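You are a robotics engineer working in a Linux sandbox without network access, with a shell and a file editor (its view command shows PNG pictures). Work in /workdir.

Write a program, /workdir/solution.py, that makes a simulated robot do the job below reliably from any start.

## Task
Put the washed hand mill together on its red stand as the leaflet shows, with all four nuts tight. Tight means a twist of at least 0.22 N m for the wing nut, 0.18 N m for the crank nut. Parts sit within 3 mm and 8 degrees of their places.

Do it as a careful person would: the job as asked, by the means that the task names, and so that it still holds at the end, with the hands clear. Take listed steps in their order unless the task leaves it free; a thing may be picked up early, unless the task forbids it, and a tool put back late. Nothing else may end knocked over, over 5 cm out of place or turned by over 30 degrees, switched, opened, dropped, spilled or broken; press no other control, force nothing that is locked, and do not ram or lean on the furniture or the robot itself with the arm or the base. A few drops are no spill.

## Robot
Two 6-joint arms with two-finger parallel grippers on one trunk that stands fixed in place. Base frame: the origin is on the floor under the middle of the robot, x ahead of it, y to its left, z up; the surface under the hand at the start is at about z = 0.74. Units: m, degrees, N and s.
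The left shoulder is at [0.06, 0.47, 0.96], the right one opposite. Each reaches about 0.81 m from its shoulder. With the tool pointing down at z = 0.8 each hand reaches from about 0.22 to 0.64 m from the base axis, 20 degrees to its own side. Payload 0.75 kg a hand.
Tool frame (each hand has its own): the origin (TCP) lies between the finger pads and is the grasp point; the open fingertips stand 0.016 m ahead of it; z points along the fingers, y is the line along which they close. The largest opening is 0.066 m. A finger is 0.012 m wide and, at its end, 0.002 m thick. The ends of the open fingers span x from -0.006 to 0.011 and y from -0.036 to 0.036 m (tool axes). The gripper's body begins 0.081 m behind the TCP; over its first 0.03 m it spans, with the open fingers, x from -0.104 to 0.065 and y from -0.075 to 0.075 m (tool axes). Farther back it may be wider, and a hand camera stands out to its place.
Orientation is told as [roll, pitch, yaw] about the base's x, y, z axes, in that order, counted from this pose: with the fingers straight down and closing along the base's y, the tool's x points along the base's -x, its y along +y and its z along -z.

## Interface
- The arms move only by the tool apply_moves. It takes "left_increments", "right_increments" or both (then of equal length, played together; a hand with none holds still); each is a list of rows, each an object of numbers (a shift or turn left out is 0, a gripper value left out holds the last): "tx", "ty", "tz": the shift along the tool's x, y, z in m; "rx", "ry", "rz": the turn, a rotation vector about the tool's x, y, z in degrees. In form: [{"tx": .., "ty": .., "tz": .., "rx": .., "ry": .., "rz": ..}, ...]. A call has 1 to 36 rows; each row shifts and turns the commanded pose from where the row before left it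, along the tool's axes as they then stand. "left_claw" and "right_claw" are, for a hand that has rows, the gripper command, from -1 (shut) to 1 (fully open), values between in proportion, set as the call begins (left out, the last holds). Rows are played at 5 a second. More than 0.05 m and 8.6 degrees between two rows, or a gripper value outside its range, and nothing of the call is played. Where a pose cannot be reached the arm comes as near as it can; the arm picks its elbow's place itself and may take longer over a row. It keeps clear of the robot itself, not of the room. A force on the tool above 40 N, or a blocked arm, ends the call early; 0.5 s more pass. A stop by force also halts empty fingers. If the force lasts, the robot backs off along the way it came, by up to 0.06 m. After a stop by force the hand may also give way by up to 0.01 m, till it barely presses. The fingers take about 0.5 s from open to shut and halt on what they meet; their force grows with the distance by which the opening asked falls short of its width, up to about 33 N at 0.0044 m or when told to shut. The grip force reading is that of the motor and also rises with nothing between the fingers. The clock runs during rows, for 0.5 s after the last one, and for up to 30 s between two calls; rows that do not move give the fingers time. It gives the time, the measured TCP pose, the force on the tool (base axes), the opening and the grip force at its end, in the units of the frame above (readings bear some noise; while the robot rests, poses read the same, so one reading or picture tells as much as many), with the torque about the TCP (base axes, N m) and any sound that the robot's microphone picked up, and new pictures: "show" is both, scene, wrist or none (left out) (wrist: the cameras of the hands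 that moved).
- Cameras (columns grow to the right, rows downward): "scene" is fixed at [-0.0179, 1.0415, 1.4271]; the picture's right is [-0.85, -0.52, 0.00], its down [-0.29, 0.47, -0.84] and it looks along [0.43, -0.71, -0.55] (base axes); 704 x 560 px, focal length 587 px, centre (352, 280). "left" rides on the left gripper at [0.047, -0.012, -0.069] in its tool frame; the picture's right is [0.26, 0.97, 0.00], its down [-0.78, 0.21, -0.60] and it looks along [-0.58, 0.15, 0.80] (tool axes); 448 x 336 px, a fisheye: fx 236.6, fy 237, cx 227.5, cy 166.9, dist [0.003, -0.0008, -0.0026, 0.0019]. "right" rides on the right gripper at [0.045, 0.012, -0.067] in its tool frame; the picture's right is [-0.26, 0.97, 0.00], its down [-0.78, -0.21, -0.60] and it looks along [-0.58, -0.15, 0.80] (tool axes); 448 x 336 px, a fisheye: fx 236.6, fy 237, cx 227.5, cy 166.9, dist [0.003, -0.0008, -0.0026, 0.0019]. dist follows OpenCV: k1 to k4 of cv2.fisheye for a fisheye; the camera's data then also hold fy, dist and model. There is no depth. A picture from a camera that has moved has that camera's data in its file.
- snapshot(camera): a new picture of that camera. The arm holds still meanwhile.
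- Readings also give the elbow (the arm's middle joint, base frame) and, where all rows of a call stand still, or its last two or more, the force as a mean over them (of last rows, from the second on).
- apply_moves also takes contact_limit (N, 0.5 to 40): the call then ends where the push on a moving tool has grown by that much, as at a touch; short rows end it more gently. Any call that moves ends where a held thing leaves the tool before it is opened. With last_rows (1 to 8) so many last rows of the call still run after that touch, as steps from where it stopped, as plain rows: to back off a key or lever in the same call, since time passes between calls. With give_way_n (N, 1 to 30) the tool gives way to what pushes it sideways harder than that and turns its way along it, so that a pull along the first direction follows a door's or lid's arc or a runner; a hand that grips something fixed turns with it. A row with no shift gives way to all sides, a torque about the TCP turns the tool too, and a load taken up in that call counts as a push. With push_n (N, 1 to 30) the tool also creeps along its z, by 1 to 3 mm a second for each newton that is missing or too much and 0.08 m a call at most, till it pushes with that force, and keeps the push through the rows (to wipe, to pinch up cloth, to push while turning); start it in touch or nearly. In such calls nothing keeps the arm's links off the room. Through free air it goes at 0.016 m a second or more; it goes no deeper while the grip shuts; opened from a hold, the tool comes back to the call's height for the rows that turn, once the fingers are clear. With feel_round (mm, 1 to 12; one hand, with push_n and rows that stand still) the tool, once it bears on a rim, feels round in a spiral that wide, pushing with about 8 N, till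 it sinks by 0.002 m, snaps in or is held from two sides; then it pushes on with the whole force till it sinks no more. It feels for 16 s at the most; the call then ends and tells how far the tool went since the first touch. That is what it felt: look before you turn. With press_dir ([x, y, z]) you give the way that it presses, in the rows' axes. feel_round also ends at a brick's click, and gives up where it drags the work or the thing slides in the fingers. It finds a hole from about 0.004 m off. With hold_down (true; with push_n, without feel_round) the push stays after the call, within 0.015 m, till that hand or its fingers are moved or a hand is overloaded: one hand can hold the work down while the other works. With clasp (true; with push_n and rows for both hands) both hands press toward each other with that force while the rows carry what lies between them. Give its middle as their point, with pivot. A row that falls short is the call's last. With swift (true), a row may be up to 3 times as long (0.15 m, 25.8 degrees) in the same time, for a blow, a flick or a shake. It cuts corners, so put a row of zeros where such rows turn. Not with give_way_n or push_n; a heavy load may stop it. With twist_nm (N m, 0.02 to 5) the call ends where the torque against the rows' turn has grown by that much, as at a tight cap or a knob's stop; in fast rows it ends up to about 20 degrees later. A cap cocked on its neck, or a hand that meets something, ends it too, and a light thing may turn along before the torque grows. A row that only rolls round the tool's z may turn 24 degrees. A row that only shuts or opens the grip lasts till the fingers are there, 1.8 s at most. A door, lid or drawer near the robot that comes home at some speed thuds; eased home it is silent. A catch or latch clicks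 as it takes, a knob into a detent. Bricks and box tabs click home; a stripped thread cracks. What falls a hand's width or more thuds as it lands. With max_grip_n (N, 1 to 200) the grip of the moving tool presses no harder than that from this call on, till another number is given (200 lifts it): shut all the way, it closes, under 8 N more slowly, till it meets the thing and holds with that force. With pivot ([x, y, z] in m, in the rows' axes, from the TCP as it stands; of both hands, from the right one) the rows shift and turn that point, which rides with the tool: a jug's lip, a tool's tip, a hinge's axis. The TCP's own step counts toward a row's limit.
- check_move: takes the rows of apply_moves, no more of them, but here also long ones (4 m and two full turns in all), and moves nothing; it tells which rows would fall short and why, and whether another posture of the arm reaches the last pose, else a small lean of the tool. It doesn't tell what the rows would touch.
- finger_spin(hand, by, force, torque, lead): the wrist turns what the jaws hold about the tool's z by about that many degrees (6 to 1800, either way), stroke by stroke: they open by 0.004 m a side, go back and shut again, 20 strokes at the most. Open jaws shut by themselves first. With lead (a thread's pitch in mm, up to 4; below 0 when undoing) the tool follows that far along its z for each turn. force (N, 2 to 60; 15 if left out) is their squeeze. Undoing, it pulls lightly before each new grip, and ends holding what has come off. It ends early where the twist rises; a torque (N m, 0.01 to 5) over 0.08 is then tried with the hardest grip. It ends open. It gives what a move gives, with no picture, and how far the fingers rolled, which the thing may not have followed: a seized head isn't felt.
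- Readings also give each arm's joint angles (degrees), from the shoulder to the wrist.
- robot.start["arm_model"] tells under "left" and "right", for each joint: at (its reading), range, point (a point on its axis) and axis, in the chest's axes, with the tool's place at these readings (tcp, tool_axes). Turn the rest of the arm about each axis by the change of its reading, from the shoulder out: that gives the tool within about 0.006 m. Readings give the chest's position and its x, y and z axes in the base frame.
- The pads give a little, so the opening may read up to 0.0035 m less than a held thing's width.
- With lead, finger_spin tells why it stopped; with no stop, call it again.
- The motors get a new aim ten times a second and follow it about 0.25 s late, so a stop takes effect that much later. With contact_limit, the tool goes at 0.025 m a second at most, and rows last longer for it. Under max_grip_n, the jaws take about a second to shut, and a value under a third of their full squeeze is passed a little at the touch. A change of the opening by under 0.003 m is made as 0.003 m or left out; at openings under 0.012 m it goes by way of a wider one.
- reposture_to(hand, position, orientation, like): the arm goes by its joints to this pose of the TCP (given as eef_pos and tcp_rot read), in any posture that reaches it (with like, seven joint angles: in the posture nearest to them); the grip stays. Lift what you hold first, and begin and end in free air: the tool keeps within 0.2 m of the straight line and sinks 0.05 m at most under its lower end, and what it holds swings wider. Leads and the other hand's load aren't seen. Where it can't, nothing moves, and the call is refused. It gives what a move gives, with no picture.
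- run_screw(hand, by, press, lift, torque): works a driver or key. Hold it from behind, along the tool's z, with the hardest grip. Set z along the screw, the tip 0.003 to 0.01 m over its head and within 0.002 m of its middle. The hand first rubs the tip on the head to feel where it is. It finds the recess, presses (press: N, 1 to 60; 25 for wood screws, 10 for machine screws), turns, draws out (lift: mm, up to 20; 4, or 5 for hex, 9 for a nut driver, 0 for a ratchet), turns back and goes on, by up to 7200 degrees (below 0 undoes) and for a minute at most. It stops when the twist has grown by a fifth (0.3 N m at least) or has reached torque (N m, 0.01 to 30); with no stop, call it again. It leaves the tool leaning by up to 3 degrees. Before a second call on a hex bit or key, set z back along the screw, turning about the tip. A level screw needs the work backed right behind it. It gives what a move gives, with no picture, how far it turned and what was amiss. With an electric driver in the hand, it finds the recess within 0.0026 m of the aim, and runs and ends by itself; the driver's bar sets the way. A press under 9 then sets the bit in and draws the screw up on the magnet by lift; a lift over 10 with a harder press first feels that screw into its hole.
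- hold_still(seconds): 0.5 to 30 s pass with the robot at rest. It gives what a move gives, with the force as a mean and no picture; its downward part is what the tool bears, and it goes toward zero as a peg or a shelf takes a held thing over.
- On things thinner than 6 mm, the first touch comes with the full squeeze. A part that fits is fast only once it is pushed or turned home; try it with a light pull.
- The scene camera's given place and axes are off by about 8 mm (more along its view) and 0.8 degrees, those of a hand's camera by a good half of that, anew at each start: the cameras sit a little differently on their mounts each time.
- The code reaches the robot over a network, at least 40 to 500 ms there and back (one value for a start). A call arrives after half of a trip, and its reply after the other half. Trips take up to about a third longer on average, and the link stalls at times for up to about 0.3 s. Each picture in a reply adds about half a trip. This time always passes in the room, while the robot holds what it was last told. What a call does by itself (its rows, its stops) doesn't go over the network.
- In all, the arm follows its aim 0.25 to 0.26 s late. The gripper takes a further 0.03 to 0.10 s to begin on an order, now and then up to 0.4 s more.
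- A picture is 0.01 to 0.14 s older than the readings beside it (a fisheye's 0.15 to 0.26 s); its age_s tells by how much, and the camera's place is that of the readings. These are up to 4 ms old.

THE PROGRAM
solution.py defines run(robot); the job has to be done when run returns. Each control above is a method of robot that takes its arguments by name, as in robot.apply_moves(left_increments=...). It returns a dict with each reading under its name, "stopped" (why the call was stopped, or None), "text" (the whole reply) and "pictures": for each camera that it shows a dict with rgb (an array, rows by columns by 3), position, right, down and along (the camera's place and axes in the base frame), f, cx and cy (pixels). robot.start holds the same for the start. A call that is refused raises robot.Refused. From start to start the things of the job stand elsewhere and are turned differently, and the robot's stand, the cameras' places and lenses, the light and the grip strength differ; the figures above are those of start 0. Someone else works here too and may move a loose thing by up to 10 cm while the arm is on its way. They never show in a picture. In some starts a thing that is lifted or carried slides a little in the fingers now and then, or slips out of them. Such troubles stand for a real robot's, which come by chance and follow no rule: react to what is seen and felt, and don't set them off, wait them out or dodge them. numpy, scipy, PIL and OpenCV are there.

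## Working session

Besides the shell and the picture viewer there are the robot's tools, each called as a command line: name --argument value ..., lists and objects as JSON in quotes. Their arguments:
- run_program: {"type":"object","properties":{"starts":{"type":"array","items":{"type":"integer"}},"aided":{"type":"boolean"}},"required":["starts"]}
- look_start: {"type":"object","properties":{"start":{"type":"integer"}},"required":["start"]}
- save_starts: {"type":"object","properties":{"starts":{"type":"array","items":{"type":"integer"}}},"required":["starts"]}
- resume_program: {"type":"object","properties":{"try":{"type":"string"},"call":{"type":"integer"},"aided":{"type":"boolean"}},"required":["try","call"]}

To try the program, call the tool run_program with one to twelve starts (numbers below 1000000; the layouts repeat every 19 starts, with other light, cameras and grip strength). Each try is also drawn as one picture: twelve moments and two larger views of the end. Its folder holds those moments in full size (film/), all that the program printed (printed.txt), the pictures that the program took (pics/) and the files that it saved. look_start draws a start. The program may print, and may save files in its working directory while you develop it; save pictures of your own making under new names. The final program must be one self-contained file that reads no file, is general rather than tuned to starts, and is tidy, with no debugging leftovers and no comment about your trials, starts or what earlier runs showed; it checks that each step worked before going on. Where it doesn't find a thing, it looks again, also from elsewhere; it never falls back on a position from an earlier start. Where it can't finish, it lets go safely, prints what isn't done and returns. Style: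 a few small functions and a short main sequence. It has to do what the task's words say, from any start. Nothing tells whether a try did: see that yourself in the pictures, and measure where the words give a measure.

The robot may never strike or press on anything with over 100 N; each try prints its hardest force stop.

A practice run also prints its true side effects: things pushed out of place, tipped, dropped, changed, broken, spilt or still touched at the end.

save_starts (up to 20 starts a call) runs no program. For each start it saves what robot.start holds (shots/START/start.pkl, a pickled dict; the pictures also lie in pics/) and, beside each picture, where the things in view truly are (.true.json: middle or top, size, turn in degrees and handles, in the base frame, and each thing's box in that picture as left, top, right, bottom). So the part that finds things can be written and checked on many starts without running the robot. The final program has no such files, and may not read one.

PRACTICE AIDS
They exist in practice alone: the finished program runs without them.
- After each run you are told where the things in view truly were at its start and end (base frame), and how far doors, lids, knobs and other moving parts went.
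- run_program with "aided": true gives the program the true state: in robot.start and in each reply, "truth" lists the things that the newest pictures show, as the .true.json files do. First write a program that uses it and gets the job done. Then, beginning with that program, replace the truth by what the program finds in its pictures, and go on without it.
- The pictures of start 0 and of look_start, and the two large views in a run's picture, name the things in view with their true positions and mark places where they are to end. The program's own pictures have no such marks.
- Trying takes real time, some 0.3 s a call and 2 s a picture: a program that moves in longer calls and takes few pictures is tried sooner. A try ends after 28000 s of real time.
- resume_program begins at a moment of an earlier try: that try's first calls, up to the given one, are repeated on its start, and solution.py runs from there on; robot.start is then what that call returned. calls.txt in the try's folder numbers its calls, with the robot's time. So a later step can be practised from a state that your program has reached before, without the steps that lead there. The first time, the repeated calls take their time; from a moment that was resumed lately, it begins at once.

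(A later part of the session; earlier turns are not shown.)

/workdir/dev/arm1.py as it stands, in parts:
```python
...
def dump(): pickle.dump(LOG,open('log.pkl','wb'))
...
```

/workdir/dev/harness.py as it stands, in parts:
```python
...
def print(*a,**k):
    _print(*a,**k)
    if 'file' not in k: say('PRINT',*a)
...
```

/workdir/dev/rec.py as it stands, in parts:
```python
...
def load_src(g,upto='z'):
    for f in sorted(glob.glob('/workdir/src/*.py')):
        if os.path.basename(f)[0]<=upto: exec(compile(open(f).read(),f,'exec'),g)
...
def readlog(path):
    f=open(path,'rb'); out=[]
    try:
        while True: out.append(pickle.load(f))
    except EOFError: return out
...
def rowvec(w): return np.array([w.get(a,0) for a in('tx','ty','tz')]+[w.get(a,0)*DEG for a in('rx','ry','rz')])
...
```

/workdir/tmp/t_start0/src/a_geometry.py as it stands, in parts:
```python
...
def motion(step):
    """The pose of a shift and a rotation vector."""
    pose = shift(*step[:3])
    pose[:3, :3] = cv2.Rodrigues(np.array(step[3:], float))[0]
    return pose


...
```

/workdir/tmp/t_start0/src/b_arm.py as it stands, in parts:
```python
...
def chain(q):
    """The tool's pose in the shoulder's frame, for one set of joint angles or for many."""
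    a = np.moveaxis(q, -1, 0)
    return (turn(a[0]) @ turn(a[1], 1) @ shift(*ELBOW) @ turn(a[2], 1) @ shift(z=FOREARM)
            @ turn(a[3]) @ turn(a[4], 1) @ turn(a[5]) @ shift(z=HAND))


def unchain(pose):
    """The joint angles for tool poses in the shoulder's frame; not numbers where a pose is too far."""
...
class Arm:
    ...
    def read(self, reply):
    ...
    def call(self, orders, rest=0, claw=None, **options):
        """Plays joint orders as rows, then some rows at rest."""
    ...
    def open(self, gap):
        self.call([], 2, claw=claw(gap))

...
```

```bash
cd /workdir && cat dev/harness.py dev/trace.py dev/brief.sh dev/replay.py dev/tr.py; ls runs | tail -20
```

```text
exec(open('/workdir/dev/rec.py').read()); load_src(globals())
np.set_printoptions(precision=2,suppress=True,linewidth=200,formatter={'float':lambda x:'%.1f'%x})
import re,traceback,inspect,shutil,resource
START=int(re.search(r'start(\d+)',os.getcwd()).group(1)) if 'start' in os.getcwd() else 0
ROBOT=None; SHOTS=[]; BENCH=None
def six(v): return np.r_[v[:3]/MM,v[3:]/DEG]
LOG=open('say.txt','w'); shutil.copytree('/workdir/src','src',dirs_exist_ok=True)
def say(*a): print(f'[{ROBOT.n if ROBOT else 0}]',*['%.3g'%x if isinstance(x,float) else x for x in a],flush=True,file=LOG)
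exec(open('/workdir/dev/trace.py').read())
def checkpoint(b,tag):
    st=dict(tag=tag,things=[(t.name,t.pose) for t in b.things],mill=[b.things.index(t) for t in b.mill],keep_off=b.keep_off,ground=b.ground,
      arms=[dict(error=a.error,lead=a.lead,doubt=a.doubt,order=a.order,mount=a.mount,wood=a.wood) for a in b.arms])
    pickle.dump(st,open(f'ck_{ROBOT.n}.pkl','wb'))
def restore(robot,ck):
    st=pickle.load(open(ck,'rb')); robot.n=int(re.search(r'ck_(\d+)',ck).group(1)); s0=pickle.load(open('/workdir/shots/0/start.pkl','rb'))
    robot.start={**robot.start,'pictures':s0['pictures']}; b=Bench(robot); b.things=[Thing(*t) for t in st['things']]; b.mill=[b.things[i] for i in st['mill']]; b.keep_off=st['keep_off']; b.ground=st['ground']
    for a,d in zip(b.arms,st['arms']): a.__dict__.update(d)
    return b
def flush_shots():
    if SHOTS: cv2.imwrite(f'shots_{SHOTS[0][0]:04d}.jpg',sheet([s for _,s in SHOTS],6)[...,::-1]); SHOTS.clear()
def shot(im,text):
    SHOTS.append((ROBOT.n if ROBOT else 0,label(im,f'{ROBOT.n if ROBOT else 0} {text}')))
    if len(SHOTS)>=24: flush_shots()
def true_of(arm,thing):
    T=[t for t in arm.reply.get('truth') or [] if NAMES.get(t['name'],t['name'])==thing.name or thing.name in t['name'] and thing.name not in NAMES.values()]
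    if not T: return ''
    S=thing.skin; c=(S.min(0)+S.max(0))/2; t=min(T,key=lambda t:norm(c-t['centre']))
    return 'true-est %s tilt %s z %.0f'%((t['centre']-c)/MM,t.get('tilt'),(t['centre'][2]-TABLE)/MM)
_fit=fit; VERBOSE=[True]
def fit(things,views,frame,leeway,others=(),reach=6):
    move,s=_fit(things,views,frame,leeway,others,reach); f=sys._getframe(1); who=[]
    while f and len(who)<6: who.append(f.f_code.co_name); f=f.f_back
    if VERBOSE[0] and not {'best_turn','find','see_load','is_seated'}&set(who[:(6 if 'find' in who else 2 if who[0]=='adjust' else 1)]) and not(who[1]=='weigh' and reach==6):
        tag=who[2] if who[1]=='weigh' else who[1] if who[0]=='adjust' else who[0]
        say('   fit',tag,things[-1].name,len(views),'sup %.2f'%s,six(between(frame,move@frame)))
        T=[Thing(t.name,move@t.pose) for t in things]
        if tag!='see_mill':
            for v in views[:2]: shot(draw(v,T,240,others,rad=min(max(T[0].shape.radius*1.3,0.022),0.09),dot=11),f'{tag} {s:.2f}')
    if who[0]=='see_load': LAST.append(s)
    return move,s
LAST=[]
def _pre(b,arm,*a): LAST.clear(); arm.before=arm.hold
def _post(v,b,arm,*a):
    P=inv(arm.grip.pinch); say('   load',arm.load.name,'sup %.2f%s'%(max(LAST),'*' if len(LAST)>1 else ''),six(between(inv(P),inv(arm.hold)@arm.before@inv(P))),'gap %.1f'%(arm.gap/MM),true_of(arm,arm.load))
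    shot(draw(v,[arm.load],240,b.near(arm.load),rad=min(max(arm.load.shape.radius*1.3,0.028),0.09),dot=11),f'load {max(LAST):.2f}')
wrap_fn(Bench,'see_load',_pre,_post)
_peek=Bench.peek
def peek(b,*a): b.seen=_peek(b,*a); return b.seen
Bench.peek=peek
def _seated(r,b,s,t):
    say('seated' if r else 'NOT SEATED',t.name,np.array(s.offset(b.mill,t))/MM,true_of(b.seen[-1].arm,t) if b.seen else 'no views')
    for v in b.seen: shot(draw(v,[t],240,b.near(t),rad=min(max(t.shape.radius*1.3,0.028),0.09),dot=11),f'seated {r}')
wrap_fn(None,'is_seated',None,_seated)
_glide=Arm.glide
def glide(self,pose,*a,**k):
    h=self.tool(); _glide(self,pose,*a,**k); T=self.tool(); tip=lambda P:carry(P,TIP*UP)
    if VERBOSE[0]: say('   glide',sys._getframe(1).f_code.co_name,(tip(pose)-tip(h))/MM,'miss',(tip(T)-tip(pose))/MM,'%.1fdeg'%(norm(between(T,pose)[3:])/DEG),'F',np.array(self.reply[self.side+'_force']))
Arm.glide=glide
wrap_fn(None,'look_down',lambda *a:say('peck'))
wrap_fn(None,'install',lambda b,s:checkpoint(b,s.name))
wrap_fn(None,'point_crank',lambda b,s:(checkpoint(b,'point'),say('== point')),lambda r,b,s:say('crank heading %.1f'%(wrap(heading(named(b.mill,'crank').pose)-heading(b.mill[0].pose))/DEG)))
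wrap_fn(None,'tighten',lambda b,s,n:checkpoint(b,'tighten'))
wrap_fn(None,'calibrate',None,lambda r,*a:say('cal %.2f'%r))
wrap_fn(Bench,'explore',None,lambda r,b:(say('found',len(b.things),'of 21'),[say('   thing',t.name,where(t)) for t in b.things]))
wrap_fn(Bench,'search',lambda b,n,k,spot=None:say('search',n,spot),lambda t,*a:say('found',t.name,where(t)))
wrap_fn(Bench,'recover',lambda b:say('recover',[a.load and a.load.name for a in b.arms]))
wrap_fn(Arm,'shut',None,lambda r,a,g:say('   shut %.1f of %.1f'%(a.gap/MM,g.width/MM),r))
wrap_fn(Arm,'twist',None,lambda r,a:say('twist %.2f'%r,'j5 %.0f'%(a.q[5]/DEG),np.array(a.reply[a.side+'_force'])))
wrap_fn(None,'grasp_nut',None,lambda r,b,a,n,*x:say('nut %.1f'%((n.pose[2,3]-b.mill[0].pose[2,3])/MM),'j5 %.0f'%(a.q[5]/DEG)))
wrap_fn(Arm,'look',None,lambda v,a:[say('   truth',t['name'],np.array(t['centre'])/MM,t.get('yaw'),t.get('tilt')) for t in a.reply.get('truth') or [] if sys._getframe(2).f_code.co_name=='grasp_nut' and ('crank' in t['name'] or 'nut' in t['name'])])
_print=print
def print(*a,**k):
    _print(*a,**k)
    if 'file' not in k: say('PRINT',*a)
def guarded(f,dog=6500,calls=1500):
    def run(robot):
        global ROBOT; watchdog(dog); ROBOT=Rec(robot); ROBOT.most=calls; t0=time.time()
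        try: f(ROBOT)
        except Exception: say(traceback.format_exc()); print('FAILED',traceback.format_exc().splitlines()[-1])
        finally: flush_shots(); say('end rss',resource.getrusage(resource.RUSAGE_SELF).ru_maxrss//1024,'wall %.0f cpu %.0f'%(time.time()-t0,time.process_time()))
    return run
# tracing by monkeypatch; needs say()
import functools
def wrap_fn(owner,name,before=None,after=None):
    g=globals(); f=g[name] if owner is None else getattr(owner,name)
    @functools.wraps(f)
    def w(*a,**k):
        if before: before(*a,**k)
        try: r=f(*a,**k)
        except (Trouble,Missing) as e:
            if not getattr(e,'told',0): e.told=1; say('!!',name,type(e).__name__,e)
            raise
        if after: after(r,*a,**k)
        return r
    if owner is None: g[name]=w
    else: setattr(owner,name,w)
def where(t): return '(%.0f,%.0f,%.0f l%.0f)'%(*((t.centre-TABLE*UP)/MM),lean(t.pose)/DEG)
def plan_text(p,t):
    if not np.isfinite(p.cost): return 'inf'
    return '%s%.1f g%d t%.0f/%.0f'%(p.arm.side[0].upper(),p.cost,GRIPS[t.name].index(p.grip),slant(t.pose@p.hold)/DEG,slant(p.goal@p.hold)/DEG)
wrap_fn(None,'install',lambda b,s:say('== install',s.name,s.post if s.post is not None else ''))
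wrap_fn(None,'ferry',lambda b,t,p,r:say('ferry',t.name,where(t),plan_text(p,t),'->',where(Thing(t.name,r))))
wrap_fn(None,'make_ready',None,lambda p,b,s,t:say('ready',t.name,where(t),plan_text(p,t),'slide %.0f'%((p.goal[2,3]-s.axis(b.mill,s.seat)[2,3])/MM)))
wrap_fn(None,'wrench_posture',None,lambda r,*a:say('wrench',r[0].side,'tilt %.0f'%(lean(r[1])/DEG)))
for n in('put_on','enter','tighten','grasp_nut','point_crank','is_seated','route'): wrap_fn(None,n)
for n in('take','set_down','locate','search','withdraw'): wrap_fn(Bench,n)
for n in('glide','call'): wrap_fn(Arm,n)
wrap_fn(None,'turning_range',None,lambda r,*a:say('range %.0f'%((r[0]-r[-1])/DEG)))
#!/bin/bash
# short log of runs
for d in "$@"; do echo; echo -n "##### $d"
grep -v "^\[[0-9]*\]    \|^ \|^$\|\] recover\|\] cal \|found 21\|end rss" $d/say.txt | sed 's/; the commanded pose.*//; s/Trouble the //; s/arm was stopped (stopped in row \([0-9]*\) ([a-z]* hand): the/r\1/; s/torque grew by the amount asked/TW/' | cut -c1-110 | awk '/\] peck/{printf "p";next} /\] nut /{printf " n%s",$3;next} /\] twist /{printf " t%s",$3;next} /\] == /{printf " |%s%s",$1,substr($0,index($0,"==")+11,3);next}
/\] ready/{printf " %s%s ",$(NF-4),$(NF-2);next} /\] ferry/{printf " f(%s %s%s%s)",substr($3,1,3),$(NF-5),$(NF-4),$(NF-3);next} /\] seated/{next} /\] range/{printf "r%s ",$3;next} /\] wrench/{printf " w%s%s",substr($3,1,1),$5;next} /PRINT Starting/{next} / TW$/{printf " TW";next} {printf "\n    %s ",$0}'; done; echo
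# replay(run,call): reruns a logged try with its own sources up to a call; returns globals, bench, frames' locals, log
import sys,glob,os,re,pickle,numpy as np
sys.path.insert(0,'/workdir/dev')
REC=open('/workdir/dev/rec.py').read()
class Stop(BaseException): pass
def replay(run,call,own=True):
    d=f'/workdir/runs/{run}'; g={}; exec(REC,g)
    for f in sorted(glob.glob((d if own else '/workdir')+'/src/*.py')): exec(compile(open(f).read(),f,'exec'),g)
    L=g['readlog'](d+'/log.pkl'); cks=sorted(int(re.findall(r'ck_(\d+)',f)[0]) for f in glob.glob(d+'/ck_*.pkl'))
    first=int(re.match(r'\[(\d+)',open(d+'/say.txt').readline()).group(1)); base=0 if 'cal' in open(d+'/say.txt').readline() else first
    ck=max(c for c in cks if c<=call and pickle.load(open(f'{d}/ck_{c}.pkl','rb'))['tag']!='tighten')
    st=pickle.load(open(f'{d}/ck_{ck}.pkl','rb'))
    class R:
        Refused=ZeroDivisionError; n=ck
        start={**L[ck-base][2],'pictures':pickle.load(open('/workdir/shots/0/start.pkl','rb'))['pictures']}
        def apply_moves(s,**k):
            if s.n>=call: s.pending=k; raise Stop
            s.n+=1; e=L[s.n-base]
            if [len(v) for kk,v in k.items() if 'incr' in kk]!=[len(v) for kk,v in e[1].items() if 'incr' in kk]: print('DIVERGED at',s.n)
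            return e[2]
    r=R(); b=g['Bench'](r); b.things=[g['Thing'](*t) for t in st['things']]; b.mill=[b.things[i] for i in st['mill']]; b.keep_off=st['keep_off']; b.ground=st['ground']
    for a,x in zip(b.arms,st['arms']): a.__dict__.update(x)
    frames={}; g['print']=lambda *a,**k:None
    try:
        if call>ck:
            steps=g['STEPS'][len(b.mill)-1:]
            if st['tag']=='point': g['point_crank'](b,g['STEPS'][-1])
            for k,s in enumerate(steps):
                if k and s.name=='sweeper': g['fetch_ahead'](b,steps[k:])
                g['install'](b,s)
    except Stop:
        tb=sys.exc_info()[2]
        while tb: frames[tb.tb_frame.f_code.co_name]=tb.tb_frame.f_locals; tb=tb.tb_next
    del g['print']
    return g,b,frames,[None]*base+L
np.set_printoptions(precision=1,suppress=True,linewidth=200)
# tr.py RUN name from to : truth of a thing over calls
import sys,pickle,numpy as np
sys.path.insert(0,'/workdir/dev'); exec(open('/workdir/dev/rec.py').read().split('from util')[0])
L=readlog(f'/workdir/runs/{sys.argv[1]}/log.pkl'); last=None
for k in range(int(sys.argv[3]),min(int(sys.argv[4])+1,len(L))):
    T=[(t['centre'],t['yaw'],t['tilt']) for t in L[k][2].get('truth') or [] if sys.argv[2] in t['name']]
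    if T and T!=last: print(k,*T); last=T
014_start0
015_start0
015_start3
016_start0
017_start0
018_start0
019_start0
020_start0
021_start100
021_start101
021_start102
021_start103
021_start104
021_start105
021_start110
021_start95
021_start96
021_start97
021_start98
021_start99
```

```bash
cd /workdir && cat dev/mock.py; ls runs/021_start95 | head -40; du -sh runs; df -h . | tail -1
```

```text
# runs the whole job on a kinematic mock with perfect sight
exec(open('/workdir/dev/rec.py').read()); load_src(globals())
import traceback,resource
V='-v' in sys.argv
def say(*a):
    s=' '.join(map(str,a))
    if V: print(s,flush=True)
    elif s.startswith('=='): print('|',s[11:14],end=' ')
    elif s.startswith('ready'): print(s.split(') ')[1].replace(' g0','').replace('slide ','d'),end=' ')
    elif s.startswith('ferry'): print('f(%s %s)'%(s[6:9],' '.join(s.split(') ')[1].split()[:2])),end=' ')
    elif s.startswith('range'): print('r'+s[6:],end=' ')
    elif s.startswith('wrench'): print('w'+s[7]+s.split()[-1],end=' ')
    else: print('\n   ',s,end=' ')
exec(open('/workdir/dev/trace.py').read())
class Mock:
    Refused=ZeroDivisionError
    def __init__(s,n):
        s.start=pickle.load(open(f'/workdir/shots/{n}/start.pkl','rb'))
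        s.A={h:Arm(s,h) for h in('left','right')}; s.P={h:chain(a.order) for h,a in s.A.items()}; s.n=s.pics=s.rows=0; s.gap={h:0.066 for h in s.A}; s.side={h:np.zeros(6) for h in s.A}
    def apply_moves(s,**k):
        s.n+=1; r=dict(s.start,stopped=None,text=''); s.pics+='show' in k
        for h in s.P:
            rows=k.get(h+'_increments',[]); assert len(rows)<=36 and (rows or h+'_claw' not in k)
            for w in rows:
                v=rowvec(w); assert np.isfinite(v).all() and norm(v[:3])<=0.05 and (norm(v[3:])<=8.6*DEG or norm(v[3:5])<1e-6 and abs(v[5])<=24*DEG),v
                s.P[h]=s.P[h]@motion(v); s.rows+=1
            if h+'_claw' in k: assert -1<=k[h+'_claw']<=1; s.gap[h]=(k[h+'_claw']+1)*0.033
            q=unchain(s.P[h])+SAG; assert np.isfinite(q).all(),'nan order'
            T=s.A[h].shoulder@chain(q); r[h+'_eef_pos']=T[:3,3]; r[h+'_tcp_rot']=Rotation.from_matrix((T@turn(np.pi,1))[:3,:3]).as_euler('xyz',degrees=True)
            q=np.degrees(q); q[[0,3,5]]*=-s.A[h].outward; r[h+'_joint angles']=np.insert(q,2,0); r[h+'_finger_gap']=s.gap[h]
        return r
SLACK*=0.01
def shut(a,g): a.call([],3,claw=claw(g.width)); return True
Arm.shut=shut; Arm.twist=lambda a:1.0
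class View:
    def __init__(s,a): s.q=a.q; s.arm=a
fit=lambda *a,**k:(np.eye(4),0.7); weigh=lambda *a:0.7
def best_turn(t,v,o,d):
    if t.name=='crank': t.pose=shift(*t.pose[:3,3])@turn(heading(B.mill[0].pose)+CRANK_HEADING+(0 if getattr(t,'k',0) else 2.5)); t.k=1
def explore(b):
    global B; B=b; b.survey(); F,b.keep_off=pickle.load(open(f'/workdir/tmp/found{N}.pkl','rb')); b.things=[Thing(*f) for f in F]; b.mill=b.things[:1]; b.ground=hull(height_map(b.things))
Bench.explore=explore
Bench.search=lambda b,name,known,spot=None:Thing(name,shift(0.416,-0.124,TABLE))
for N in [int(a) for a in sys.argv[1:] if a.isdigit()]:
    t0=time.time(); m=Mock(N); print('start',N,end=': ')
    try: run(m)
    except Exception: traceback.print_exc()
    print('    calls',m.n,'pics',m.pics,'rows',m.rows,'%.0fs'%(time.time()-t0),'rss',resource.getrusage(resource.RUSAGE_SELF).ru_maxrss//1024,flush=True)
calls.txt
ck_147.pkl
ck_172.pkl
ck_201.pkl
ck_219.pkl
ck_262.pkl
ck_284.pkl
ck_309.pkl
ck_332.pkl
ck_354.pkl
ck_380.pkl
ck_39.pkl
ck_425.pkl
ck_504.pkl
ck_611.pkl
ck_632.pkl
ck_655.pkl
ck_678.pkl
ck_69.pkl
ck_99.pkl
film
film.png
log.pkl
pics
printed.txt
say.txt
shots_0042.jpg
shots_0102.jpg
shots_0161.jpg
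shots_0210.jpg
shots_0284.jpg
shots_0354.jpg
shots_0425.jpg
shots_0494.jpg
solution.py
src
3.2G	runs
/dev/vda        252G  6.5G   75G   8% /
```

```bash
cd /workdir && bash dev/brief.sh runs/021_start95 runs/021_start102 runs/021_start104 | cut -c1-900
```

```text
##### runs/021_start95 |[39]bus L0.4t8/8 pp |[69]sha L1.0t24/24 ppp |[99]swe f(swe R3.6g0t0/0) L2.4t24/24 pp |[147]rou L1.4t24/24 pp |[172]aug L0.0t0/0 ppp |[201]gua L2.0t16/16  |[219]spa f(spa R0.7g0t0/0) L0.5t8/8 p |[262]spa L0.4t0/0 p |[284]spa L1.3t24/24 p |[309]ear L1.0t24/24 p |[332]buf L0.3t0/0 p |[354]buf L1.8t24/24 p |[380]buf f(buf R0.7g0t16/16) L0.3t0/0 pp |[425]win f(win L5.5g1t21/48)
    [438] !! call left r6 held thing left the tool 
    [443] search wing nut [0.5 0.5 0.8] 
    [447] found wing nut (532,407,10 l94)  f(win L6.4g2t4/8) f(win L4.2g1t44/36) L0.6t0/0 r335 p wl0 n110.2 n110.0 n109.6 n109.8 n109.5 n109.4 n109.0 n108.7 n108.4 n108.1 n107.6 TW n107.6 t0.06 t0.43
    [609] !! tighten wing nut jams above its seat  wl0 n107.7 TW n107.4 t0.19 t0.20 t0.51
    [630] !! tighten wing nut jams above its seat  wl0 n106.7 TW n106.4 t0.17 t0.37 t0.63
    [653] !! tighten wing nut jams above its seat  wl0 n106.6 TW n106.6 t-0.02 t0.71
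    [676] !! tighten wing nut jams above its seat  wl0 n106.4 TW
    [691] !! grasp_nut fingers have missed the wing nut 
    [693] !! install wing nut could not be put in its place 
    [693] PRINT Stopped, as the wing nut could not be put in its place. Not in place: wing nut, wing nut, wing nut 
##### runs/021_start102
    [39] found 20 of 21  |[39]bus L2.5t32/32 p |[65]sha L0.1t0/0 p |[86]swe L2.6t24/24 pp |[119]rou L1.3t24/24 pp |[145]aug L1.0t24/24 pp |[175]gua L2.0t16/16  |[191]spa L0.3t8/8 p |[212]spa L0.4t0/0 p |[233]spa L0.3t8/8 p |[255]ear L1.0t24/24 p |[278]buf L0.8t16/16 p |[304]buf L0.3t0/0 p |[326]buf
    [326] search buffer None 
    [364] found buffer (413,-125,5 l0)  L3.0t32/32 p |[391]win f(win L4.2g1t26/52) L0.6t0/0 r335 p wl0 n109.7 n109.7 n110.0 n109.5 n109.0 n108.9 n108.4 n107.9 n107.5 n107.2 n107.1 TW
    [513] !! call left r11 force on the tool passed its limit at 44 N (the readings are from after the stop)  wl0
    [519] !! glide left arm cannot reach that far  wl0 n105.3 TW
    [532] !! glide left arm cannot reach that far  wl0 n104.9 TW
    [545] !! glide left arm cannot reach that far  wl0 n105.6 TW n104.8 t0.32 t0.50
    [565] !! tighten wing nut jams above its seat  wl0
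    [571] !! glide left arm cannot reach that far 
    [573] !! install wing nut could not be put in its place 
    [573] PRINT Stopped, as the wing nut could not be put in its place. Not in place: wing nut, wing nut, wing nut 
##### runs/021_start104 |[39]bus R0.3t0/0 p |[61]sha R0.1t8/8 p |[83]swe R4.3t40/40 
    [98] !! call right r4 held thing left the tool 
    [103] search sweeper [0.6 -0.1 0.9] 
    [107] found sweeper (598,-87,12 l0)  R3.8t40/40 pp |[133]rou R1.3t24/24 pp |[161]aug R0.5t16/16 pp |[186]gua L2.4t24/24  |[209]spa R1.7t24/24 p |[230]spa R1.0t16/16 p |[251]spa R0.5t8/8 
    [256] !! take spacer is not where it was 
    [260] search spacer [0.3 -0.6 0.8] 
    [264] found spacer (292,-538,13 l0)  R0.5t8/8 p |[287]ear L1.2t24/24 ppp |[321]buf R1.3t16/16 p |[344]buf R0.7t16/16 p |[367]buf R0.3t0/0 p |[390]win f(win L4.6g1t32/44)
    [394] !! call left arm was stopped (out of reach)  f(win L4.7g1t33/44)
    [399] !! call left arm was stopped (out of reach)  f(win L4.7g1t34/44) R1.2t16/16 r20 pp wr19 n111.3 n111.3 n110.8 TW
    [482] !! grasp_nut fingers have missed the wing nut  wr20
    [493] !! grasp_nut fingers have missed the wing nut  wr19
    [504] !! grasp_nut fingers have missed the wing nut  wr19
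    [516] !! grasp_nut fingers have missed the wing nut 
    [518] !! install wing nut could not be put in its place 
    [518] PRINT Stopped, as the wing nut could not be put in its place. Not in place: wing nut, wing nut, wing nut 
```

```bash
cd /workdir && awk '/== install wing/{f=1} f' runs/021_start95/say.txt | cut -c1-150 | sed -n 1,150p
```

```text
[425] == install wing nut 0
[427]    fit measure wing nut 2 sup 0.68 [0.1 0.0 0.3 0.4 -2.1 0.1]
[427] ferry wing nut (592,375,11 l92) L5.5 g1 t21/48 -> (380,510,8 l0)
[429]    fit take wing nut 1 sup 0.51 [-0.7 -0.1 -0.0 -0.0 -0.0 0.1]
[430]    glide settle [1.9 1.7 -3.2] miss [0.1 0.1 0.7] 0.3deg F [-3.6 0.9 1.3]
[431]    glide take [-0.1 -0.1 -15.7] miss [-0.1 -0.3 -0.2] 0.2deg F [-0.9 -0.2 1.1]
[432]    glide settle [0.1 0.3 -1.3] miss [2.3 -0.5 1.5] 0.5deg F [0.3 -0.9 0.7]
[433]    glide settle [-2.3 0.5 -1.5] miss [-0.1 -0.2 0.3] 0.1deg F [1.9 -1.1 -0.2]
[434]    shut 37.6 of 38.6 True
[435]    load wing nut sup 0.51 [0.2 0.2 0.4 1.3 0.5 -2.0] gap 37.6 true-est [-62.6 -293.4 -1.7] tilt 90 z 9
[436]    glide withdraw [0.0 0.0 30.0] miss [-0.2 -0.0 -0.9] 0.1deg F [0.9 -1.0 -1.7]
[437]    load wing nut sup 0.57 [0.3 0.0 -0.0 0.6 0.6 0.2] gap 37.6 true-est [-62.0 -293.3 -30.5] tilt 90 z 9
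[438] !! call Trouble the left arm was stopped (stopped in row 6 (left hand): the held thing left the tool; the commanded pose is now the measured one
[438] PRINT Starting over, as the left arm was stopped (stopped in row 6 (left hand): the held thing left the tool; the commanded pose is now the meas
[438] recover [None, 'wing nut']
[439]    shut 0.0 of 38.6 False
[441]    glide withdraw [0.0 0.0 18.0] miss [1.7 1.2 9.3] 1.5deg F [1.1 -0.4 -1.7]
[443]    fit measure wing nut 2 sup 0.16 [0.7 0.2 -0.2 -0.1 -1.4 2.4]
[443] search wing nut [0.5 0.5 0.8]
[447] found wing nut (532,407,10 l94)
[449]    fit measure wing nut 2 sup 0.68 [0.1 -0.0 -0.1 2.1 2.3 0.2]
[449] ferry wing nut (532,407,10 l91) L6.4 g2 t4/8 -> (380,510,8 l90)
[451]    fit take wing nut 1 sup 0.70 [-0.4 0.2 -0.0 0.0 0.0 0.7]
[452]    glide settle [-0.5 -0.3 -3.1] miss [-0.1 -0.5 0.4] 0.4deg F [0.0 -0.5 0.9]
[453]    glide take [0.1 0.5 -15.5] miss [-1.6 0.4 -0.9] 0.4deg F [-1.2 0.7 0.8]
[454]    glide settle [1.6 -0.4 -0.6] miss [0.0 1.1 -1.7] 0.1deg F [-0.1 0.6 2.2]
[455]    glide settle [-0.0 -1.1 1.7] miss [-0.8 -0.2 -1.6] 0.5deg F [0.3 0.4 -2.2]
[456]    glide settle [0.8 0.2 1.6] miss [1.1 -0.2 0.3] 0.4deg F [3.9 -0.3 -1.6]
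[457]    shut 11.6 of 11.5 True
[458]    load wing nut sup 0.61 [-0.1 0.4 0.1 -0.1 -0.0 0.7] gap 11.6 true-est [-3.7 -325.1 -1.1] tilt 90 z 9
[459]    glide withdraw [0.0 0.0 30.0] miss [-0.3 0.7 -0.5] 0.2deg F [0.5 -0.2 -2.0]
[460]    load wing nut sup 0.71 [0.4 -0.1 -0.1 0.5 1.2 0.1] gap 11.6 true-est [-3.5 -325.5 -30.9] tilt 90 z 9
[462]    load wing nut sup 0.76 [0.8 -0.4 0.2 -0.2 4.9 -0.8] gap 11.6 true-est [142.9 -426.6 -26.5] tilt 90 z 9
[463]    glide set_down [-2.1 2.3 -22.9] miss [-0.9 -0.3 -0.1] 0.4deg F [-3.3 -0.1 16.9]
[464]    glide set_down [0.9 0.3 -5.4] miss [0.5 -0.1 4.8] 0.2deg F [-6.7 -2.4 23.8]
[466]    glide withdraw [0.0 0.0 30.0] miss [-1.0 0.4 -0.9] 0.2deg F [0.0 -0.2 -2.5]
[468]    fit measure wing nut 2 sup 0.68 [0.2 -0.1 0.6 -1.2 8.5 0.8]
[468] ferry wing nut (381,510,10 l91) L4.2 g1 t44/36 -> (560,610,8 l0)
[470]    fit take wing nut 1 sup 0.72 [0.1 0.0 -0.0 -0.0 -0.0 0.5]
[471]    glide settle [0.8 1.9 -6.2] miss [0.5 -0.2 -1.5] 0.3deg F [-0.1 0.0 0.5]
[472]    glide take [-0.5 0.2 -14.8] miss [0.5 -0.1 0.4] 0.2deg F [-1.6 0.0 3.1]
[473]    glide settle [-0.5 0.1 -1.9] miss [1.0 0.3 0.9] 0.4deg F [0.0 -0.1 4.8]
[474]    shut 37.6 of 38.6 True
[475]    load wing nut sup 0.71 [0.0 0.4 -0.1 0.1 0.4 0.8] gap 37.6 true-est [144.2 -428.2 -1.1] tilt 90 z 9
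[476]    glide withdraw [0.0 0.0 30.0] miss [-0.0 0.1 0.1] 0.2deg F [2.4 1.6 -3.3]
[477]    load wing nut sup 0.72 [0.0 -0.0 -0.2 -0.1 -1.8 0.6] gap 37.6 true-est [144.2 -428.4 -31.0] tilt 90 z 9
[479]    load wing nut sup 0.61 [0.0 0.1 -0.4 -0.1 -1.3 -0.1] gap 37.6 true-est [-36.3 -529.7 -27.0] tilt 90 z 9
[480]    glide set_down [0.4 -0.6 -20.6] miss [-0.3 0.6 -0.6] 0.3deg F [-3.0 -1.0 0.3]
[481]    glide set_down [0.3 -0.6 -4.9] miss [0.3 0.6 2.7] 0.3deg F [-2.9 -1.8 7.1]
[483]    glide withdraw [0.0 0.0 30.0] miss [-0.5 -1.1 -0.8] 0.5deg F [1.1 -0.8 -1.3]
[485]    fit measure wing nut 2 sup 0.57 [0.0 0.0 0.0 -0.0 0.0 0.2]
[485] ready wing nut (557,608,9 l0) L0.6 g0 t0/0 slide 0
[487]    fit take wing nut 1 sup 0.52 [-0.3 0.2 0.0 -0.0 -0.0 -1.5]
[488]    glide settle [-1.4 2.1 -4.6] miss [0.5 0.3 2.0] 0.4deg F [-0.9 -1.0 0.2]
[489]    glide take [-0.5 -0.3 -25.5] miss [-0.4 0.4 0.3] 0.2deg F [0.2 0.1 1.0]
[490]    glide settle [0.4 -0.4 -1.8] miss [-0.0 0.6 -0.8] 0.3deg F [-3.2 -1.4 0.2]
[491]    shut 16.8 of 16.8 True
[492]    load wing nut sup 0.45* [0.5 0.3 -0.0 0.1 -0.0 -2.6] gap 16.8 true-est [-32.0 -525.1 -3.0] tilt 90 z 9
[493]    glide withdraw [0.0 0.0 30.0] miss [-0.6 -0.2 -1.9] 0.6deg F [0.9 -0.2 -2.4]
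[494]    load wing nut sup 0.47* [0.0 0.0 -0.0 0.0 -0.2 -0.1] gap 16.8 true-est [-31.6 -525.1 -31.1] tilt 90 z 9
[494] range 335
[496]    glide lower [-0.2 -0.8 -7.9] miss [-0.0 1.9 -1.0] 0.5deg F [-1.6 -0.1 0.2]
[496] peck
[497]    load wing nut sup 0.52 [-0.2 -0.1 -0.0 0.2 1.4 -0.1] gap 16.8 true-est [-54.8 -181.4 -119.8] tilt 90 z 9
[497]    fit see_mill buffer 1 sup 0.64 [-0.2 -0.1 -0.0 0.0 -0.0 -0.0]
[498]    glide lower [-0.1 -2.2 -1.6] miss [1.1 1.3 -2.3] 0.1deg F [-4.0 1.3 -0.6]
[499]    glide lower [-1.1 -1.3 -4.7] miss [0.3 -0.2 2.8] 0.1deg F [0.0 0.7 -2.3]
[500]    glide lower [-0.3 0.2 -5.3] miss [0.8 -0.4 3.6] 0.3deg F [-3.3 0.2 3.1]
[504]    glide withdraw [0.0 0.0 24.0] miss [0.2 0.4 -1.6] 0.2deg F [0.4 0.0 -1.8]
[504] wrench left tilt 0
[506]    glide approach_nut [-1.2 -0.1 -23.2] miss [0.3 0.5 1.9] 0.2deg F [0.6 -0.7 1.3]
[508]    truth mill crank [681.0 -118.0 770.0] -20 0
[508]    truth wing nut [525.0 84.0 749.0] -155 90
[508]    fit see_mill buffer 1 sup 0.72 [0.2 0.3 -0.1 -0.0 0.0 0.0]
[508]    fit grasp_nut wing nut 1 sup 0.51 [-0.0 0.0 0.7 -0.0 -0.0 0.0]
[509]    glide settle [-1.2 -0.1 -3.9] miss [0.7 0.1 1.6] 0.1deg F [1.2 -1.1 -0.3]
[510]    glide settle [-0.7 -0.1 -1.6] miss [0.3 0.3 1.5] 0.2deg F [5.9 -1.2 -0.1]
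[511]    glide settle [-0.3 -0.3 -1.5] miss [0.3 0.3 1.5] 0.2deg F [4.7 -1.7 0.0]
[512]    glide settle [-0.3 -0.3 -1.5] miss [-0.6 -0.1 -2.2] 0.3deg F [4.0 -2.0 -0.7]
[513]    glide settle [0.6 0.1 2.2] miss [-0.9 -0.1 -2.1] 0.2deg F [0.9 -0.7 -1.7]
[514]    shut 16.8 of 16.8 True
[514] nut 110.2 j5 -20
[519]    truth mill crank [681.0 -118.0 770.0] -20 0
[519]    truth wing nut [525.0 84.0 749.0] -155 90
[519]    fit see_mill buffer 1 sup 0.72 [0.1 0.1 -0.1 -0.0 0.0 -0.0]
[519]    fit grasp_nut wing nut 1 sup 0.51 [-0.0 -0.0 0.1 0.0 -0.0 0.1]
[520]    glide settle [-1.3 -0.3 -0.8] miss [0.0 0.2 -1.8] 0.3deg F [-3.4 1.5 -0.6]
[521]    glide settle [-0.0 -0.2 1.8] miss [0.4 0.1 -1.6] 0.1deg F [5.1 -1.8 -0.1]
[522]    glide settle [-0.4 -0.1 1.6] miss [-0.3 0.9 -1.2] 0.2deg F [3.3 -2.0 -1.1]
[523]    shut 16.8 of 16.8 True
[523] nut 110.0 j5 -18
[528]    truth mill crank [681.0 -118.0 770.0] -20 0
[528]    truth wing nut [525.0 84.0 749.0] -155 90
[528]    fit see_mill buffer 1 sup 0.72 [-0.2 0.0 -0.1 -0.0 0.0 0.0]
[528]    fit grasp_nut wing nut 1 sup 0.54 [-0.0 0.0 0.2 0.0 0.0 0.2]
[529]    glide settle [0.4 -0.4 -3.6] miss [-0.6 -0.2 -2.6] 0.4deg F [0.2 -0.5 0.4]
[530]    glide settle [0.6 0.2 2.6] miss [-0.7 0.1 -1.7] 0.2deg F [2.8 0.0 -0.9]
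[531]    glide settle [0.7 -0.1 1.7] miss [-0.7 -0.0 0.3] 0.3deg F [0.5 -0.8 -1.7]
[532]    shut 16.8 of 16.8 True
[532] nut 109.6 j5 -13
[537]    truth mill crank [681.0 -118.0 770.0] -20 0
[537]    truth wing nut [525.0 84.0 749.0] -155 90
[537]    fit see_mill buffer 1 sup 0.73 [0.2 0.1 -0.1 -0.0 0.0 0.0]
[537]    fit grasp_nut wing nut 1 sup 0.54 [-0.0 0.0 0.4 -0.0 -0.0 0.1]
[538]    glide settle [-1.8 0.6 -5.2] miss [1.0 -0.3 1.8] 0.4deg F [-1.0 0.9 1.0]
[539]    glide settle [-1.0 0.3 -1.8] miss [0.3 -0.1 -0.9] 0.4deg F [2.9 -1.3 0.2]
[540]    shut 16.8 of 16.8 True
[540] nut 109.8 j5 -18
[545]    truth mill crank [681.0 -118.0 770.0] -20 0
[545]    truth wing nut [525.0 84.0 749.0] -155 90
[545]    fit see_mill buffer 1 sup 0.73 [-0.0 0.1 -0.0 -0.0 0.0 -0.0]
[545]    fit grasp_nut wing nut 1 sup 0.56 [-0.0 -0.0 0.2 -0.0 0.0 0.1]
[546]    glide settle [-0.2 -0.5 1.5] miss [-1.2 0.1 -0.2] 0.5deg F [1.0 -0.6 -1.7]
[547]    glide settle [1.2 -0.1 0.2] miss [0.7 0.7 1.7] 0.4deg F [5.6 -2.1 0.5]
[548]    glide settle [-0.7 -0.7 -1.7] miss [-1.1 0.5 -1.3] 0.3deg F [0.1 0.9 1.1]
[549]    glide settle [1.1 -0.5 1.3] miss [1.6 -0.5 2.5] 0.3deg F [-1.6 0.7 0.4]
[550]    glide settle [-1.6 0.5 -2.5] miss [0.4 0.1 -2.1] 0.2deg F [4.2 -0.3 0.4]
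[551]    shut 16.8 of 16.8 True
[551] nut 109.5 j5 -17
[556]    truth mill crank [681.0 -118.0 770.0] -20 0
[556]    truth wing nut [525.0 84.0 749.0] -155 90
[556]    fit see_mill buffer 1 sup 0.73 [-0.1 -0.2 -0.0 -0.0 0.0 -0.0]
[556]    fit grasp_nut wing nut 1 sup 0.57 [-0.0 -0.0 0.3 -0.0 0.0 0.0]
[557]    glide settle [0.1 -1.3 3.8] miss [1.4 -0.0 2.7] 0.4deg F [5.2 -1.1 -0.5]
[558]    glide settle [-1.4 0.0 -2.7] miss [0.2 0.1 0.6] 0.2deg F [-1.2 0.1 0.2]
[559]    shut 16.5 of 16.8 True
[559] nut 109.4 j5 -18
[564]    truth mill crank [681.0 -118.0 770.0] -20 0
[564]    truth wing nut [525.0 84.0 749.0] -155 90
[564]    fit see_mill buffer 1 sup 0.72 [0.2 -0.0 -0.1 -0.0 0.0 -0.0]
[564]    fit grasp_nut wing nut 1 sup 0.54 [-0.0 0.0 0.1 -0.0 0.0 0.3]
[565]    glide settle [2.0 -1.1 3.5] miss [-0.4 -0.5 -1.4] 0.2deg F [1.8 -0.3 -1.5]
[566]    glide settle [0.4 0.5 1.4] miss [0.2 -0.6 0.3] 0.2deg F [5.3 -3.0 -0.1]
[567]    shut 16.5 of 16.8 True
[567] nut 109.0 j5 -15
[572]    truth mill crank [681.0 -118.0 770.0] -20 0
[572]    truth wing nut [525.0 84.0 749.0] -155 90
[572]    fit see_mill buffer 1 sup 0.74 [-0.0 0.0 -0.1 -0.0 0.0 -0.0]
[572]    fit grasp_nut wing nut 1 sup 0.52 [-0.0 -0.0 0.1 0.0 0.0 -0.2]
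[573]    glide settle [-1.1 -1.9 -1.1] miss [0.1 0.2 -0.1] 0.1deg F [-3.9 2.6 -0.3]
[574]    shut 16.5 of 16.8 True
[574] nut 108.7 j5 -9
[579]    truth mill crank [681.0 -118.0 770.0] -20 0
[579]    truth wing nut [525.0 84.0 749.0] -155 90
[579]    fit see_mill buffer 1 sup 0.74 [0.0 0.0 -0.1 -0.0 0.0 0.0]
[579]    fit grasp_nut wing nut 1 sup 0.54 [-0.0 -0.0 0.1 -0.0 0.0 0.0]
[580]    glide settle [-0.5 0.1 3.3] miss [0.4 -0.6 0.1] 0.2deg F [5.3 -2.4 0.6]
[581]    shut 16.5 of 16.8 True
[581] nut 108.4 j5 -18
[586]    truth mill crank [681.0 -118.0 770.0] -20 0
```

```bash
cd /workdir && grep -n "held thing left" runs/021_start*/say.txt | grep -v PRINT | cut -c1-120; cat > tmp/sl.py <<'E'
import sys,re,glob,numpy as np
exec(open('/workdir/dev/rec.py').read().split('from util')[0])
np.set_printoptions(precision=3,suppress=True)
for d in sorted(glob.glob('/workdir/runs/021_start*')):
    S=open(d+'/say.txt').read()
    ks=[int(k) for k in re.findall(r'\[(\d+)\] !! call[^\n]*held thing',S)]
    if not ks: continue
    L=readlog(d+'/log.pkl')
    for k in ks:
        h='left' if 'left_increments' in L[k][1] else 'right'
        shuts=[int(x) for x in re.findall(r'\[(\d+)\]    shut [^\n]*True',S) if int(x)<k]
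        print(d[-3:],k,'lift no',len(shuts),'t shut %.1f'%L[shuts[-1]][2]['time'],'t prev %.1f'%L[k-1][2]['time'],'t stop %.1f'%L[k][2]['time'],'pos shut',np.array(L[shuts[-1]][2][h+'_eef_pos']),'stop',np.array(L[k][2][h+'_eef_pos']),'rows',len(L[k][1][h+'_increments']),'gap',L[k][2][h+'_finger_gap'],L[k-1][2][h+'_grip_force'])
E
python3 tmp/sl.py
```

```text
runs/021_start104/say.txt:83:[98] !! call Trouble the right arm was stopped (stopped in row 4 (right hand): the held thi
runs/021_start105/say.txt:90:[107] !! call Trouble the left arm was stopped (stopped in row 5 (left hand): the held thin
runs/021_start95/say.txt:426:[438] !! call Trouble the left arm was stopped (stopped in row 6 (left hand): the held thin
runs/021_start97/say.txt:80:[97] !! call Trouble the right arm was stopped (stopped in row 10 (right hand): the held thi
runs/021_start99/say.txt:52:[72] !! call Trouble the right arm was stopped (stopped in row 10 (right hand): the held thi
104 98 lift no 3 t shut 254.2 t prev 258.9 t stop 260.6 pos shut [ 0.589 -0.081  0.77 ] stop [ 0.594 -0.082  0.89 ] rows 21 gap 0.0 32.8
105 107 lift no 3 t shut 256.9 t prev 261.4 t stop 263.1 pos shut [0.583 0.178 0.771] stop [0.583 0.178 0.886] rows 18 gap 0.0 29.0
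t95 438 lift no 17 t shut 1047.6 t prev 1051.9 t stop 1053.8 pos shut [0.583 0.371 0.763] stop [0.483 0.45  0.8  ] rows 17 gap 0.0 32.7
t97 97 lift no 3 t shut 271.4 t prev 276.3 t stop 279.7 pos shut [ 0.59  -0.09   0.773] stop [0.459 0.039 0.835] rows 19 gap 0.0 33.7
t99 72 lift no 2 t shut 197.7 t prev 198.5 t stop 201.4 pos shut [ 0.596 -0.224  0.767] stop [ 0.596 -0.224  0.792] rows 10 gap 0.0 24.2
```

```bash
cd /workdir && for d in runs/021_start*; do echo "## $d"; grep "    load" $d/say.txt | awk '{s=$0; match(s,/\[[-0-9. ]*\] gap/); v=substr(s,RSTART+1,RLENGTH-6); split(v,a," "); m=0; if(a[1]>1.5||a[1]<-1.5||a[3]>1.2||a[3]<-1.2||a[5]>4||a[5]<-4) print substr(s,1,130)}'; done
```

```text
## runs/021_start100
## runs/021_start101
[52]    load wing nut sup 0.49* [3.2 0.2 -2.9 0.3 -8.9 -0.8] gap 11.7 true-est [-5.8 -7.6 -3.0] tilt 90 z 9
[471]    load buffer sup 0.55* [-1.4 0.8 3.0 -0.3 -0.2 0.6] gap 20.7 true-est [-5.8 -2.3 1.6] tilt 0 z 5
[521]    load wing nut sup 0.64 [-0.2 0.0 -0.0 0.6 -6.1 0.1] gap 37.4 true-est [-281.9 -306.0 -21.3] tilt 90 z 9
## runs/021_start102
[159]    load auger sup 0.58 [-1.7 0.8 -0.2 -0.4 -0.3 -0.3] gap 34.7 true-est [-8.3 2.0 0.5] tilt 0 z 21
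## runs/021_start103
[393]    load buffer sup 0.52 [-0.4 -0.0 0.1 -0.2 4.7 -0.0] gap 21.2 true-est [-2.4 -0.8 1.8] tilt 11 z 123
## runs/021_start104
[336]    load buffer sup 0.56* [-1.1 -0.3 2.8 -0.1 -3.6 0.1] gap 20.5 true-est [-5.2 0.6 3.3] tilt 1 z 127
[382]    load buffer sup 0.53* [-1.3 -0.2 2.7 0.5 -2.0 0.0] gap 20.7 true-est [-3.3 0.6 3.5] tilt 3 z 122
## runs/021_start105
[57]    load bush sup 0.66 [-1.7 0.7 -0.6 0.2 -0.7 -1.0] gap 33.0 true-est [2.1 -0.8 0.0] tilt 1 z 15
[155]    load round plate sup 0.60 [1.3 -0.0 2.4 0.5 0.4 0.5] gap 31.7 true-est [2.3 -1.3 -0.6] tilt 1 z 205
[181]    load auger sup 0.54* [0.3 -0.2 3.5 -0.4 0.3 0.5] gap 33.9 true-est [3.1 -0.6 0.1] tilt 1 z 43
[513]    load wing nut sup 0.44* [0.7 0.2 -3.0 0.2 -0.0 -1.3] gap 16.9 true-est [2.9 0.4 -1.9] tilt 0 z 12
[572]    load wing nut sup 0.40* [2.6 -0.0 -0.1 -0.1 1.0 -0.4] gap 16.7 true-est [0.6 0.9 -3.8] tilt 0 z 122
[606]    load wing nut sup 0.38* [0.5 0.0 -3.0 -0.0 -0.1 -2.1] gap 16.9 true-est [3.2 -0.2 -1.3] tilt 1 z 12
[745]    load wing nut sup 0.62 [0.4 -0.2 0.2 0.1 -6.8 1.1] gap 37.6 true-est [213.7 149.0 79.1] tilt 0 z 113
## runs/021_start110
## runs/021_start95
[161]    load round plate sup 0.59 [1.2 -0.0 2.6 0.2 0.5 0.1] gap 30.7 true-est [2.5 -3.8 -0.6] tilt 1 z 205
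[185]    load auger sup 0.51* [0.5 -0.2 3.3 -1.6 1.0 0.2] gap 33.7 true-est [2.3 -3.5 -0.2] tilt 1 z 217
[394]    load buffer sup 0.58* [-1.1 -0.2 2.8 0.3 -6.1 0.0] gap 20.5 true-est [-0.6 -4.9 2.3] tilt 2 z 29
[418]    load buffer sup 0.54* [0.0 0.2 0.3 0.2 4.5 -0.1] gap 20.5 true-est [0.5 -2.3 0.5] tilt 10 z 123
[462]    load wing nut sup 0.76 [0.8 -0.4 0.2 -0.2 4.9 -0.8] gap 11.6 true-est [142.9 -426.6 -26.5] tilt 90 z 9
## runs/021_start96
[324]    load buffer sup 0.45* [-1.3 0.9 3.1 -0.5 -9.0 -0.6] gap 20.2 true-est [-1.2 1.1 3.4] tilt 0 z 5
[348]    load buffer sup 0.48* [-1.6 0.7 0.3 0.0 -0.2 -0.0] gap 20.7 true-est [0.4 -1.1 0.9] tilt 0 z 5
[358]    load buffer sup 0.55 [-0.8 0.1 -0.0 -0.2 7.3 0.0] gap 20.4 true-est [0.7 -1.6 2.9] tilt 13 z 127
[375]    load buffer sup 0.53* [-1.0 0.9 2.9 -0.6 -9.0 -0.0] gap 20.7 true-est [0.2 0.3 2.6] tilt 0 z 5
[380]    load buffer sup 0.55 [-0.6 0.1 -0.0 0.5 4.2 0.1] gap 20.7 true-est [0.4 -0.4 2.7] tilt 9 z 125
## runs/021_start97
## runs/021_start98
## runs/021_start99
```

```bash
cd /workdir && cat dev/rec.py | cut -c1-220; cat > tmp/lead0.py <<'E'
exec(open('/workdir/dev/rec.py').read()); load_src(globals())
import re
out=[]
for d in sorted(glob.glob('/workdir/runs/021_start*')):
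    L=readlog(d+'/log.pkl')
    class R: start=L[0][2]
    S=open(d+'/say.txt').read()
    for h in('left','right'):
        a=Arm(R,h); P=chain(a.q-SAG); seg=0; order=a.q-SAG; prevq=a.q; side=np.zeros(6); P0=P
        for k in range(1,len(L)):
            e=L[k]; rows=e[1].get(h+'_increments')
            if not rows: continue
            os_=[order]
            for w in rows: P=P@motion(rowvec(w)); os_.append(unchain(P))
            os_=np.array(os_); order=os_[-1]; a.read(e[2])
            stopped=bool(e[2]['stopped'] or 'out of reach' in e[2]['text'])
            out.append(dict(run=d[-3:],h=h,k=k,seg=seg,orders=os_,q=a.q.copy(),q0=prevq,stopped=stopped,gap=a.gap,grip=e[2][h+'_grip_force'],F=np.array(e[2][h+'_force']),claw=e[1].get(h+'_claw')))
            prevq=a.q.copy()
            if stopped: P=chain(a.q); order=a.q.copy(); seg+=1
    print(d,len(out),flush=True)
pickle.dump(out,open('/workdir/tmp/leaddata.pkl','wb'))
E
OMP_NUM_THREADS=1 python3 tmp/lead0.py | tail -1
```

```text
# development helpers: loads the modules, logs replies, watchdog
sys_=__import__("sys"); sys_.path.insert(0,"/workdir/dev")
import glob,pickle,signal,time,sys,os
def load_src(g,upto='z'):
    for f in sorted(glob.glob('/workdir/src/*.py')):
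        if os.path.basename(f)[0]<=upto: exec(compile(open(f).read(),f,'exec'),g)
def watchdog(sec):
    def _dog(*a): raise RuntimeError('watchdog')
    signal.signal(signal.SIGALRM,_dog); signal.alarm(sec)
class Rec:
    def __init__(s,robot,name='log.pkl'):
        s.robot=robot; s.start=robot.start; s.Refused=robot.Refused; s.f=open(name,'wb'); s.n=0; s.note(('start',{},robot.start)); s.truth=robot.start.get('truth')
    def note(s,x): pickle.dump(x,s.f); s.f.flush()
    def __getattr__(s,n):
        def f(**k):
            if s.n>=s.__dict__.get('most',9999): raise RuntimeError('too many calls')
            r=getattr(s.robot,n)(**k); s.n+=1; s.note((n,k,dict(r))); s.last=r
            return r
        return f
def readlog(path):
    f=open(path,'rb'); out=[]
    try:
        while True: out.append(pickle.load(f))
    except EOFError: return out
class Fake:
    def __init__(s,start): s.start=start; s.Refused=ValueError
def rowvec(w): return np.array([w.get(a,0) for a in('tx','ty','tz')]+[w.get(a,0)*DEG for a in('rx','ry','rz')])
def survey_of(path):
    L=readlog(path); rb=Fake(L[0][2]); arms={s:Arm(rb,s) for s in('left','right')}; views=[]
    for k,e in enumerate(L):
        if e[0]=='view': a=arms[e[1]]; a.read(L[k-1][2]); v=View(a); v.truth=L[k-1][2].get('truth'); views.append(v)
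    return arms,views
def rundir(n): return glob.glob(f'/workdir/runs/00[89]_start{n}')[0]
def cal_of(n):
    arms,views=survey_of(rundir(n)+'/log.pkl'); E=pickle.load(open(rundir(n)+'/err.pkl','rb'))
    for s,a in arms.items(): a.error=E[s]; a.wood=wood_colour([v for v in views if v.arm is a])
    for v in views: v.pose=v.arm.camera(v.q,v.arm.error)
    return arms,views
from util import sheet,save,plots
NAMES={'flanged bush':'bush','mill shaft':'shaft','meal sweeper':'sweeper','round grinding plate':'round plate','feed auger':'auger','guard ring':'guard','three-eared grinding plate':'eared plate','brass spacer':'spacer'
def truth_of(views):
    T={}
    for v in views:
        for t in v.truth or []:
            n=NAMES.get(t['name'],t['name'])
            if not any(k[0]==n and norm(np.subtract(k[1],t['centre']))<0.004 for k in T): T[(n,tuple(t['centre']))]=t
    return [(k[0],np.array(k[1]),t) for k,t in T.items()]
def draw(v,things,size=300,others=(),c=None,rad=None,dot=14):
    c=things[0].centre if c is None else c; rad=rad or things[0].shape.radius*1.25; u=v.project(c); s=size/(2*rad/norm(c-v.eye)*237)
    M=np.array([[s,0,size/2-u[0]*s],[0,s,size/2-u[1]*s]]); im=cv2.warpAffine(v.rgb,M,(size,size),flags=cv2.INTER_CUBIC)
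    for k,t in enumerate(things):
        P=visible_edges([t],v,[o for o in [*things,*others] if o is not t])[0]
        for x in (v.project(P)-u)*s+size/2: cv2.circle(im,(int(x[0]*16),int(x[1]*16)),dot,[(0,255,255),(255,0,255),(0,255,0)][k%3],-1,cv2.LINE_AA,4)
    return im
def label(im,t): cv2.putText(im,str(t),(3,13),0,0.45,(0,0,0),3,cv2.LINE_AA); cv2.putText(im,str(t),(3,13),0,0.45,(255,255,255),1,cv2.LINE_AA); return im
/workdir/runs/021_start99 6286
```

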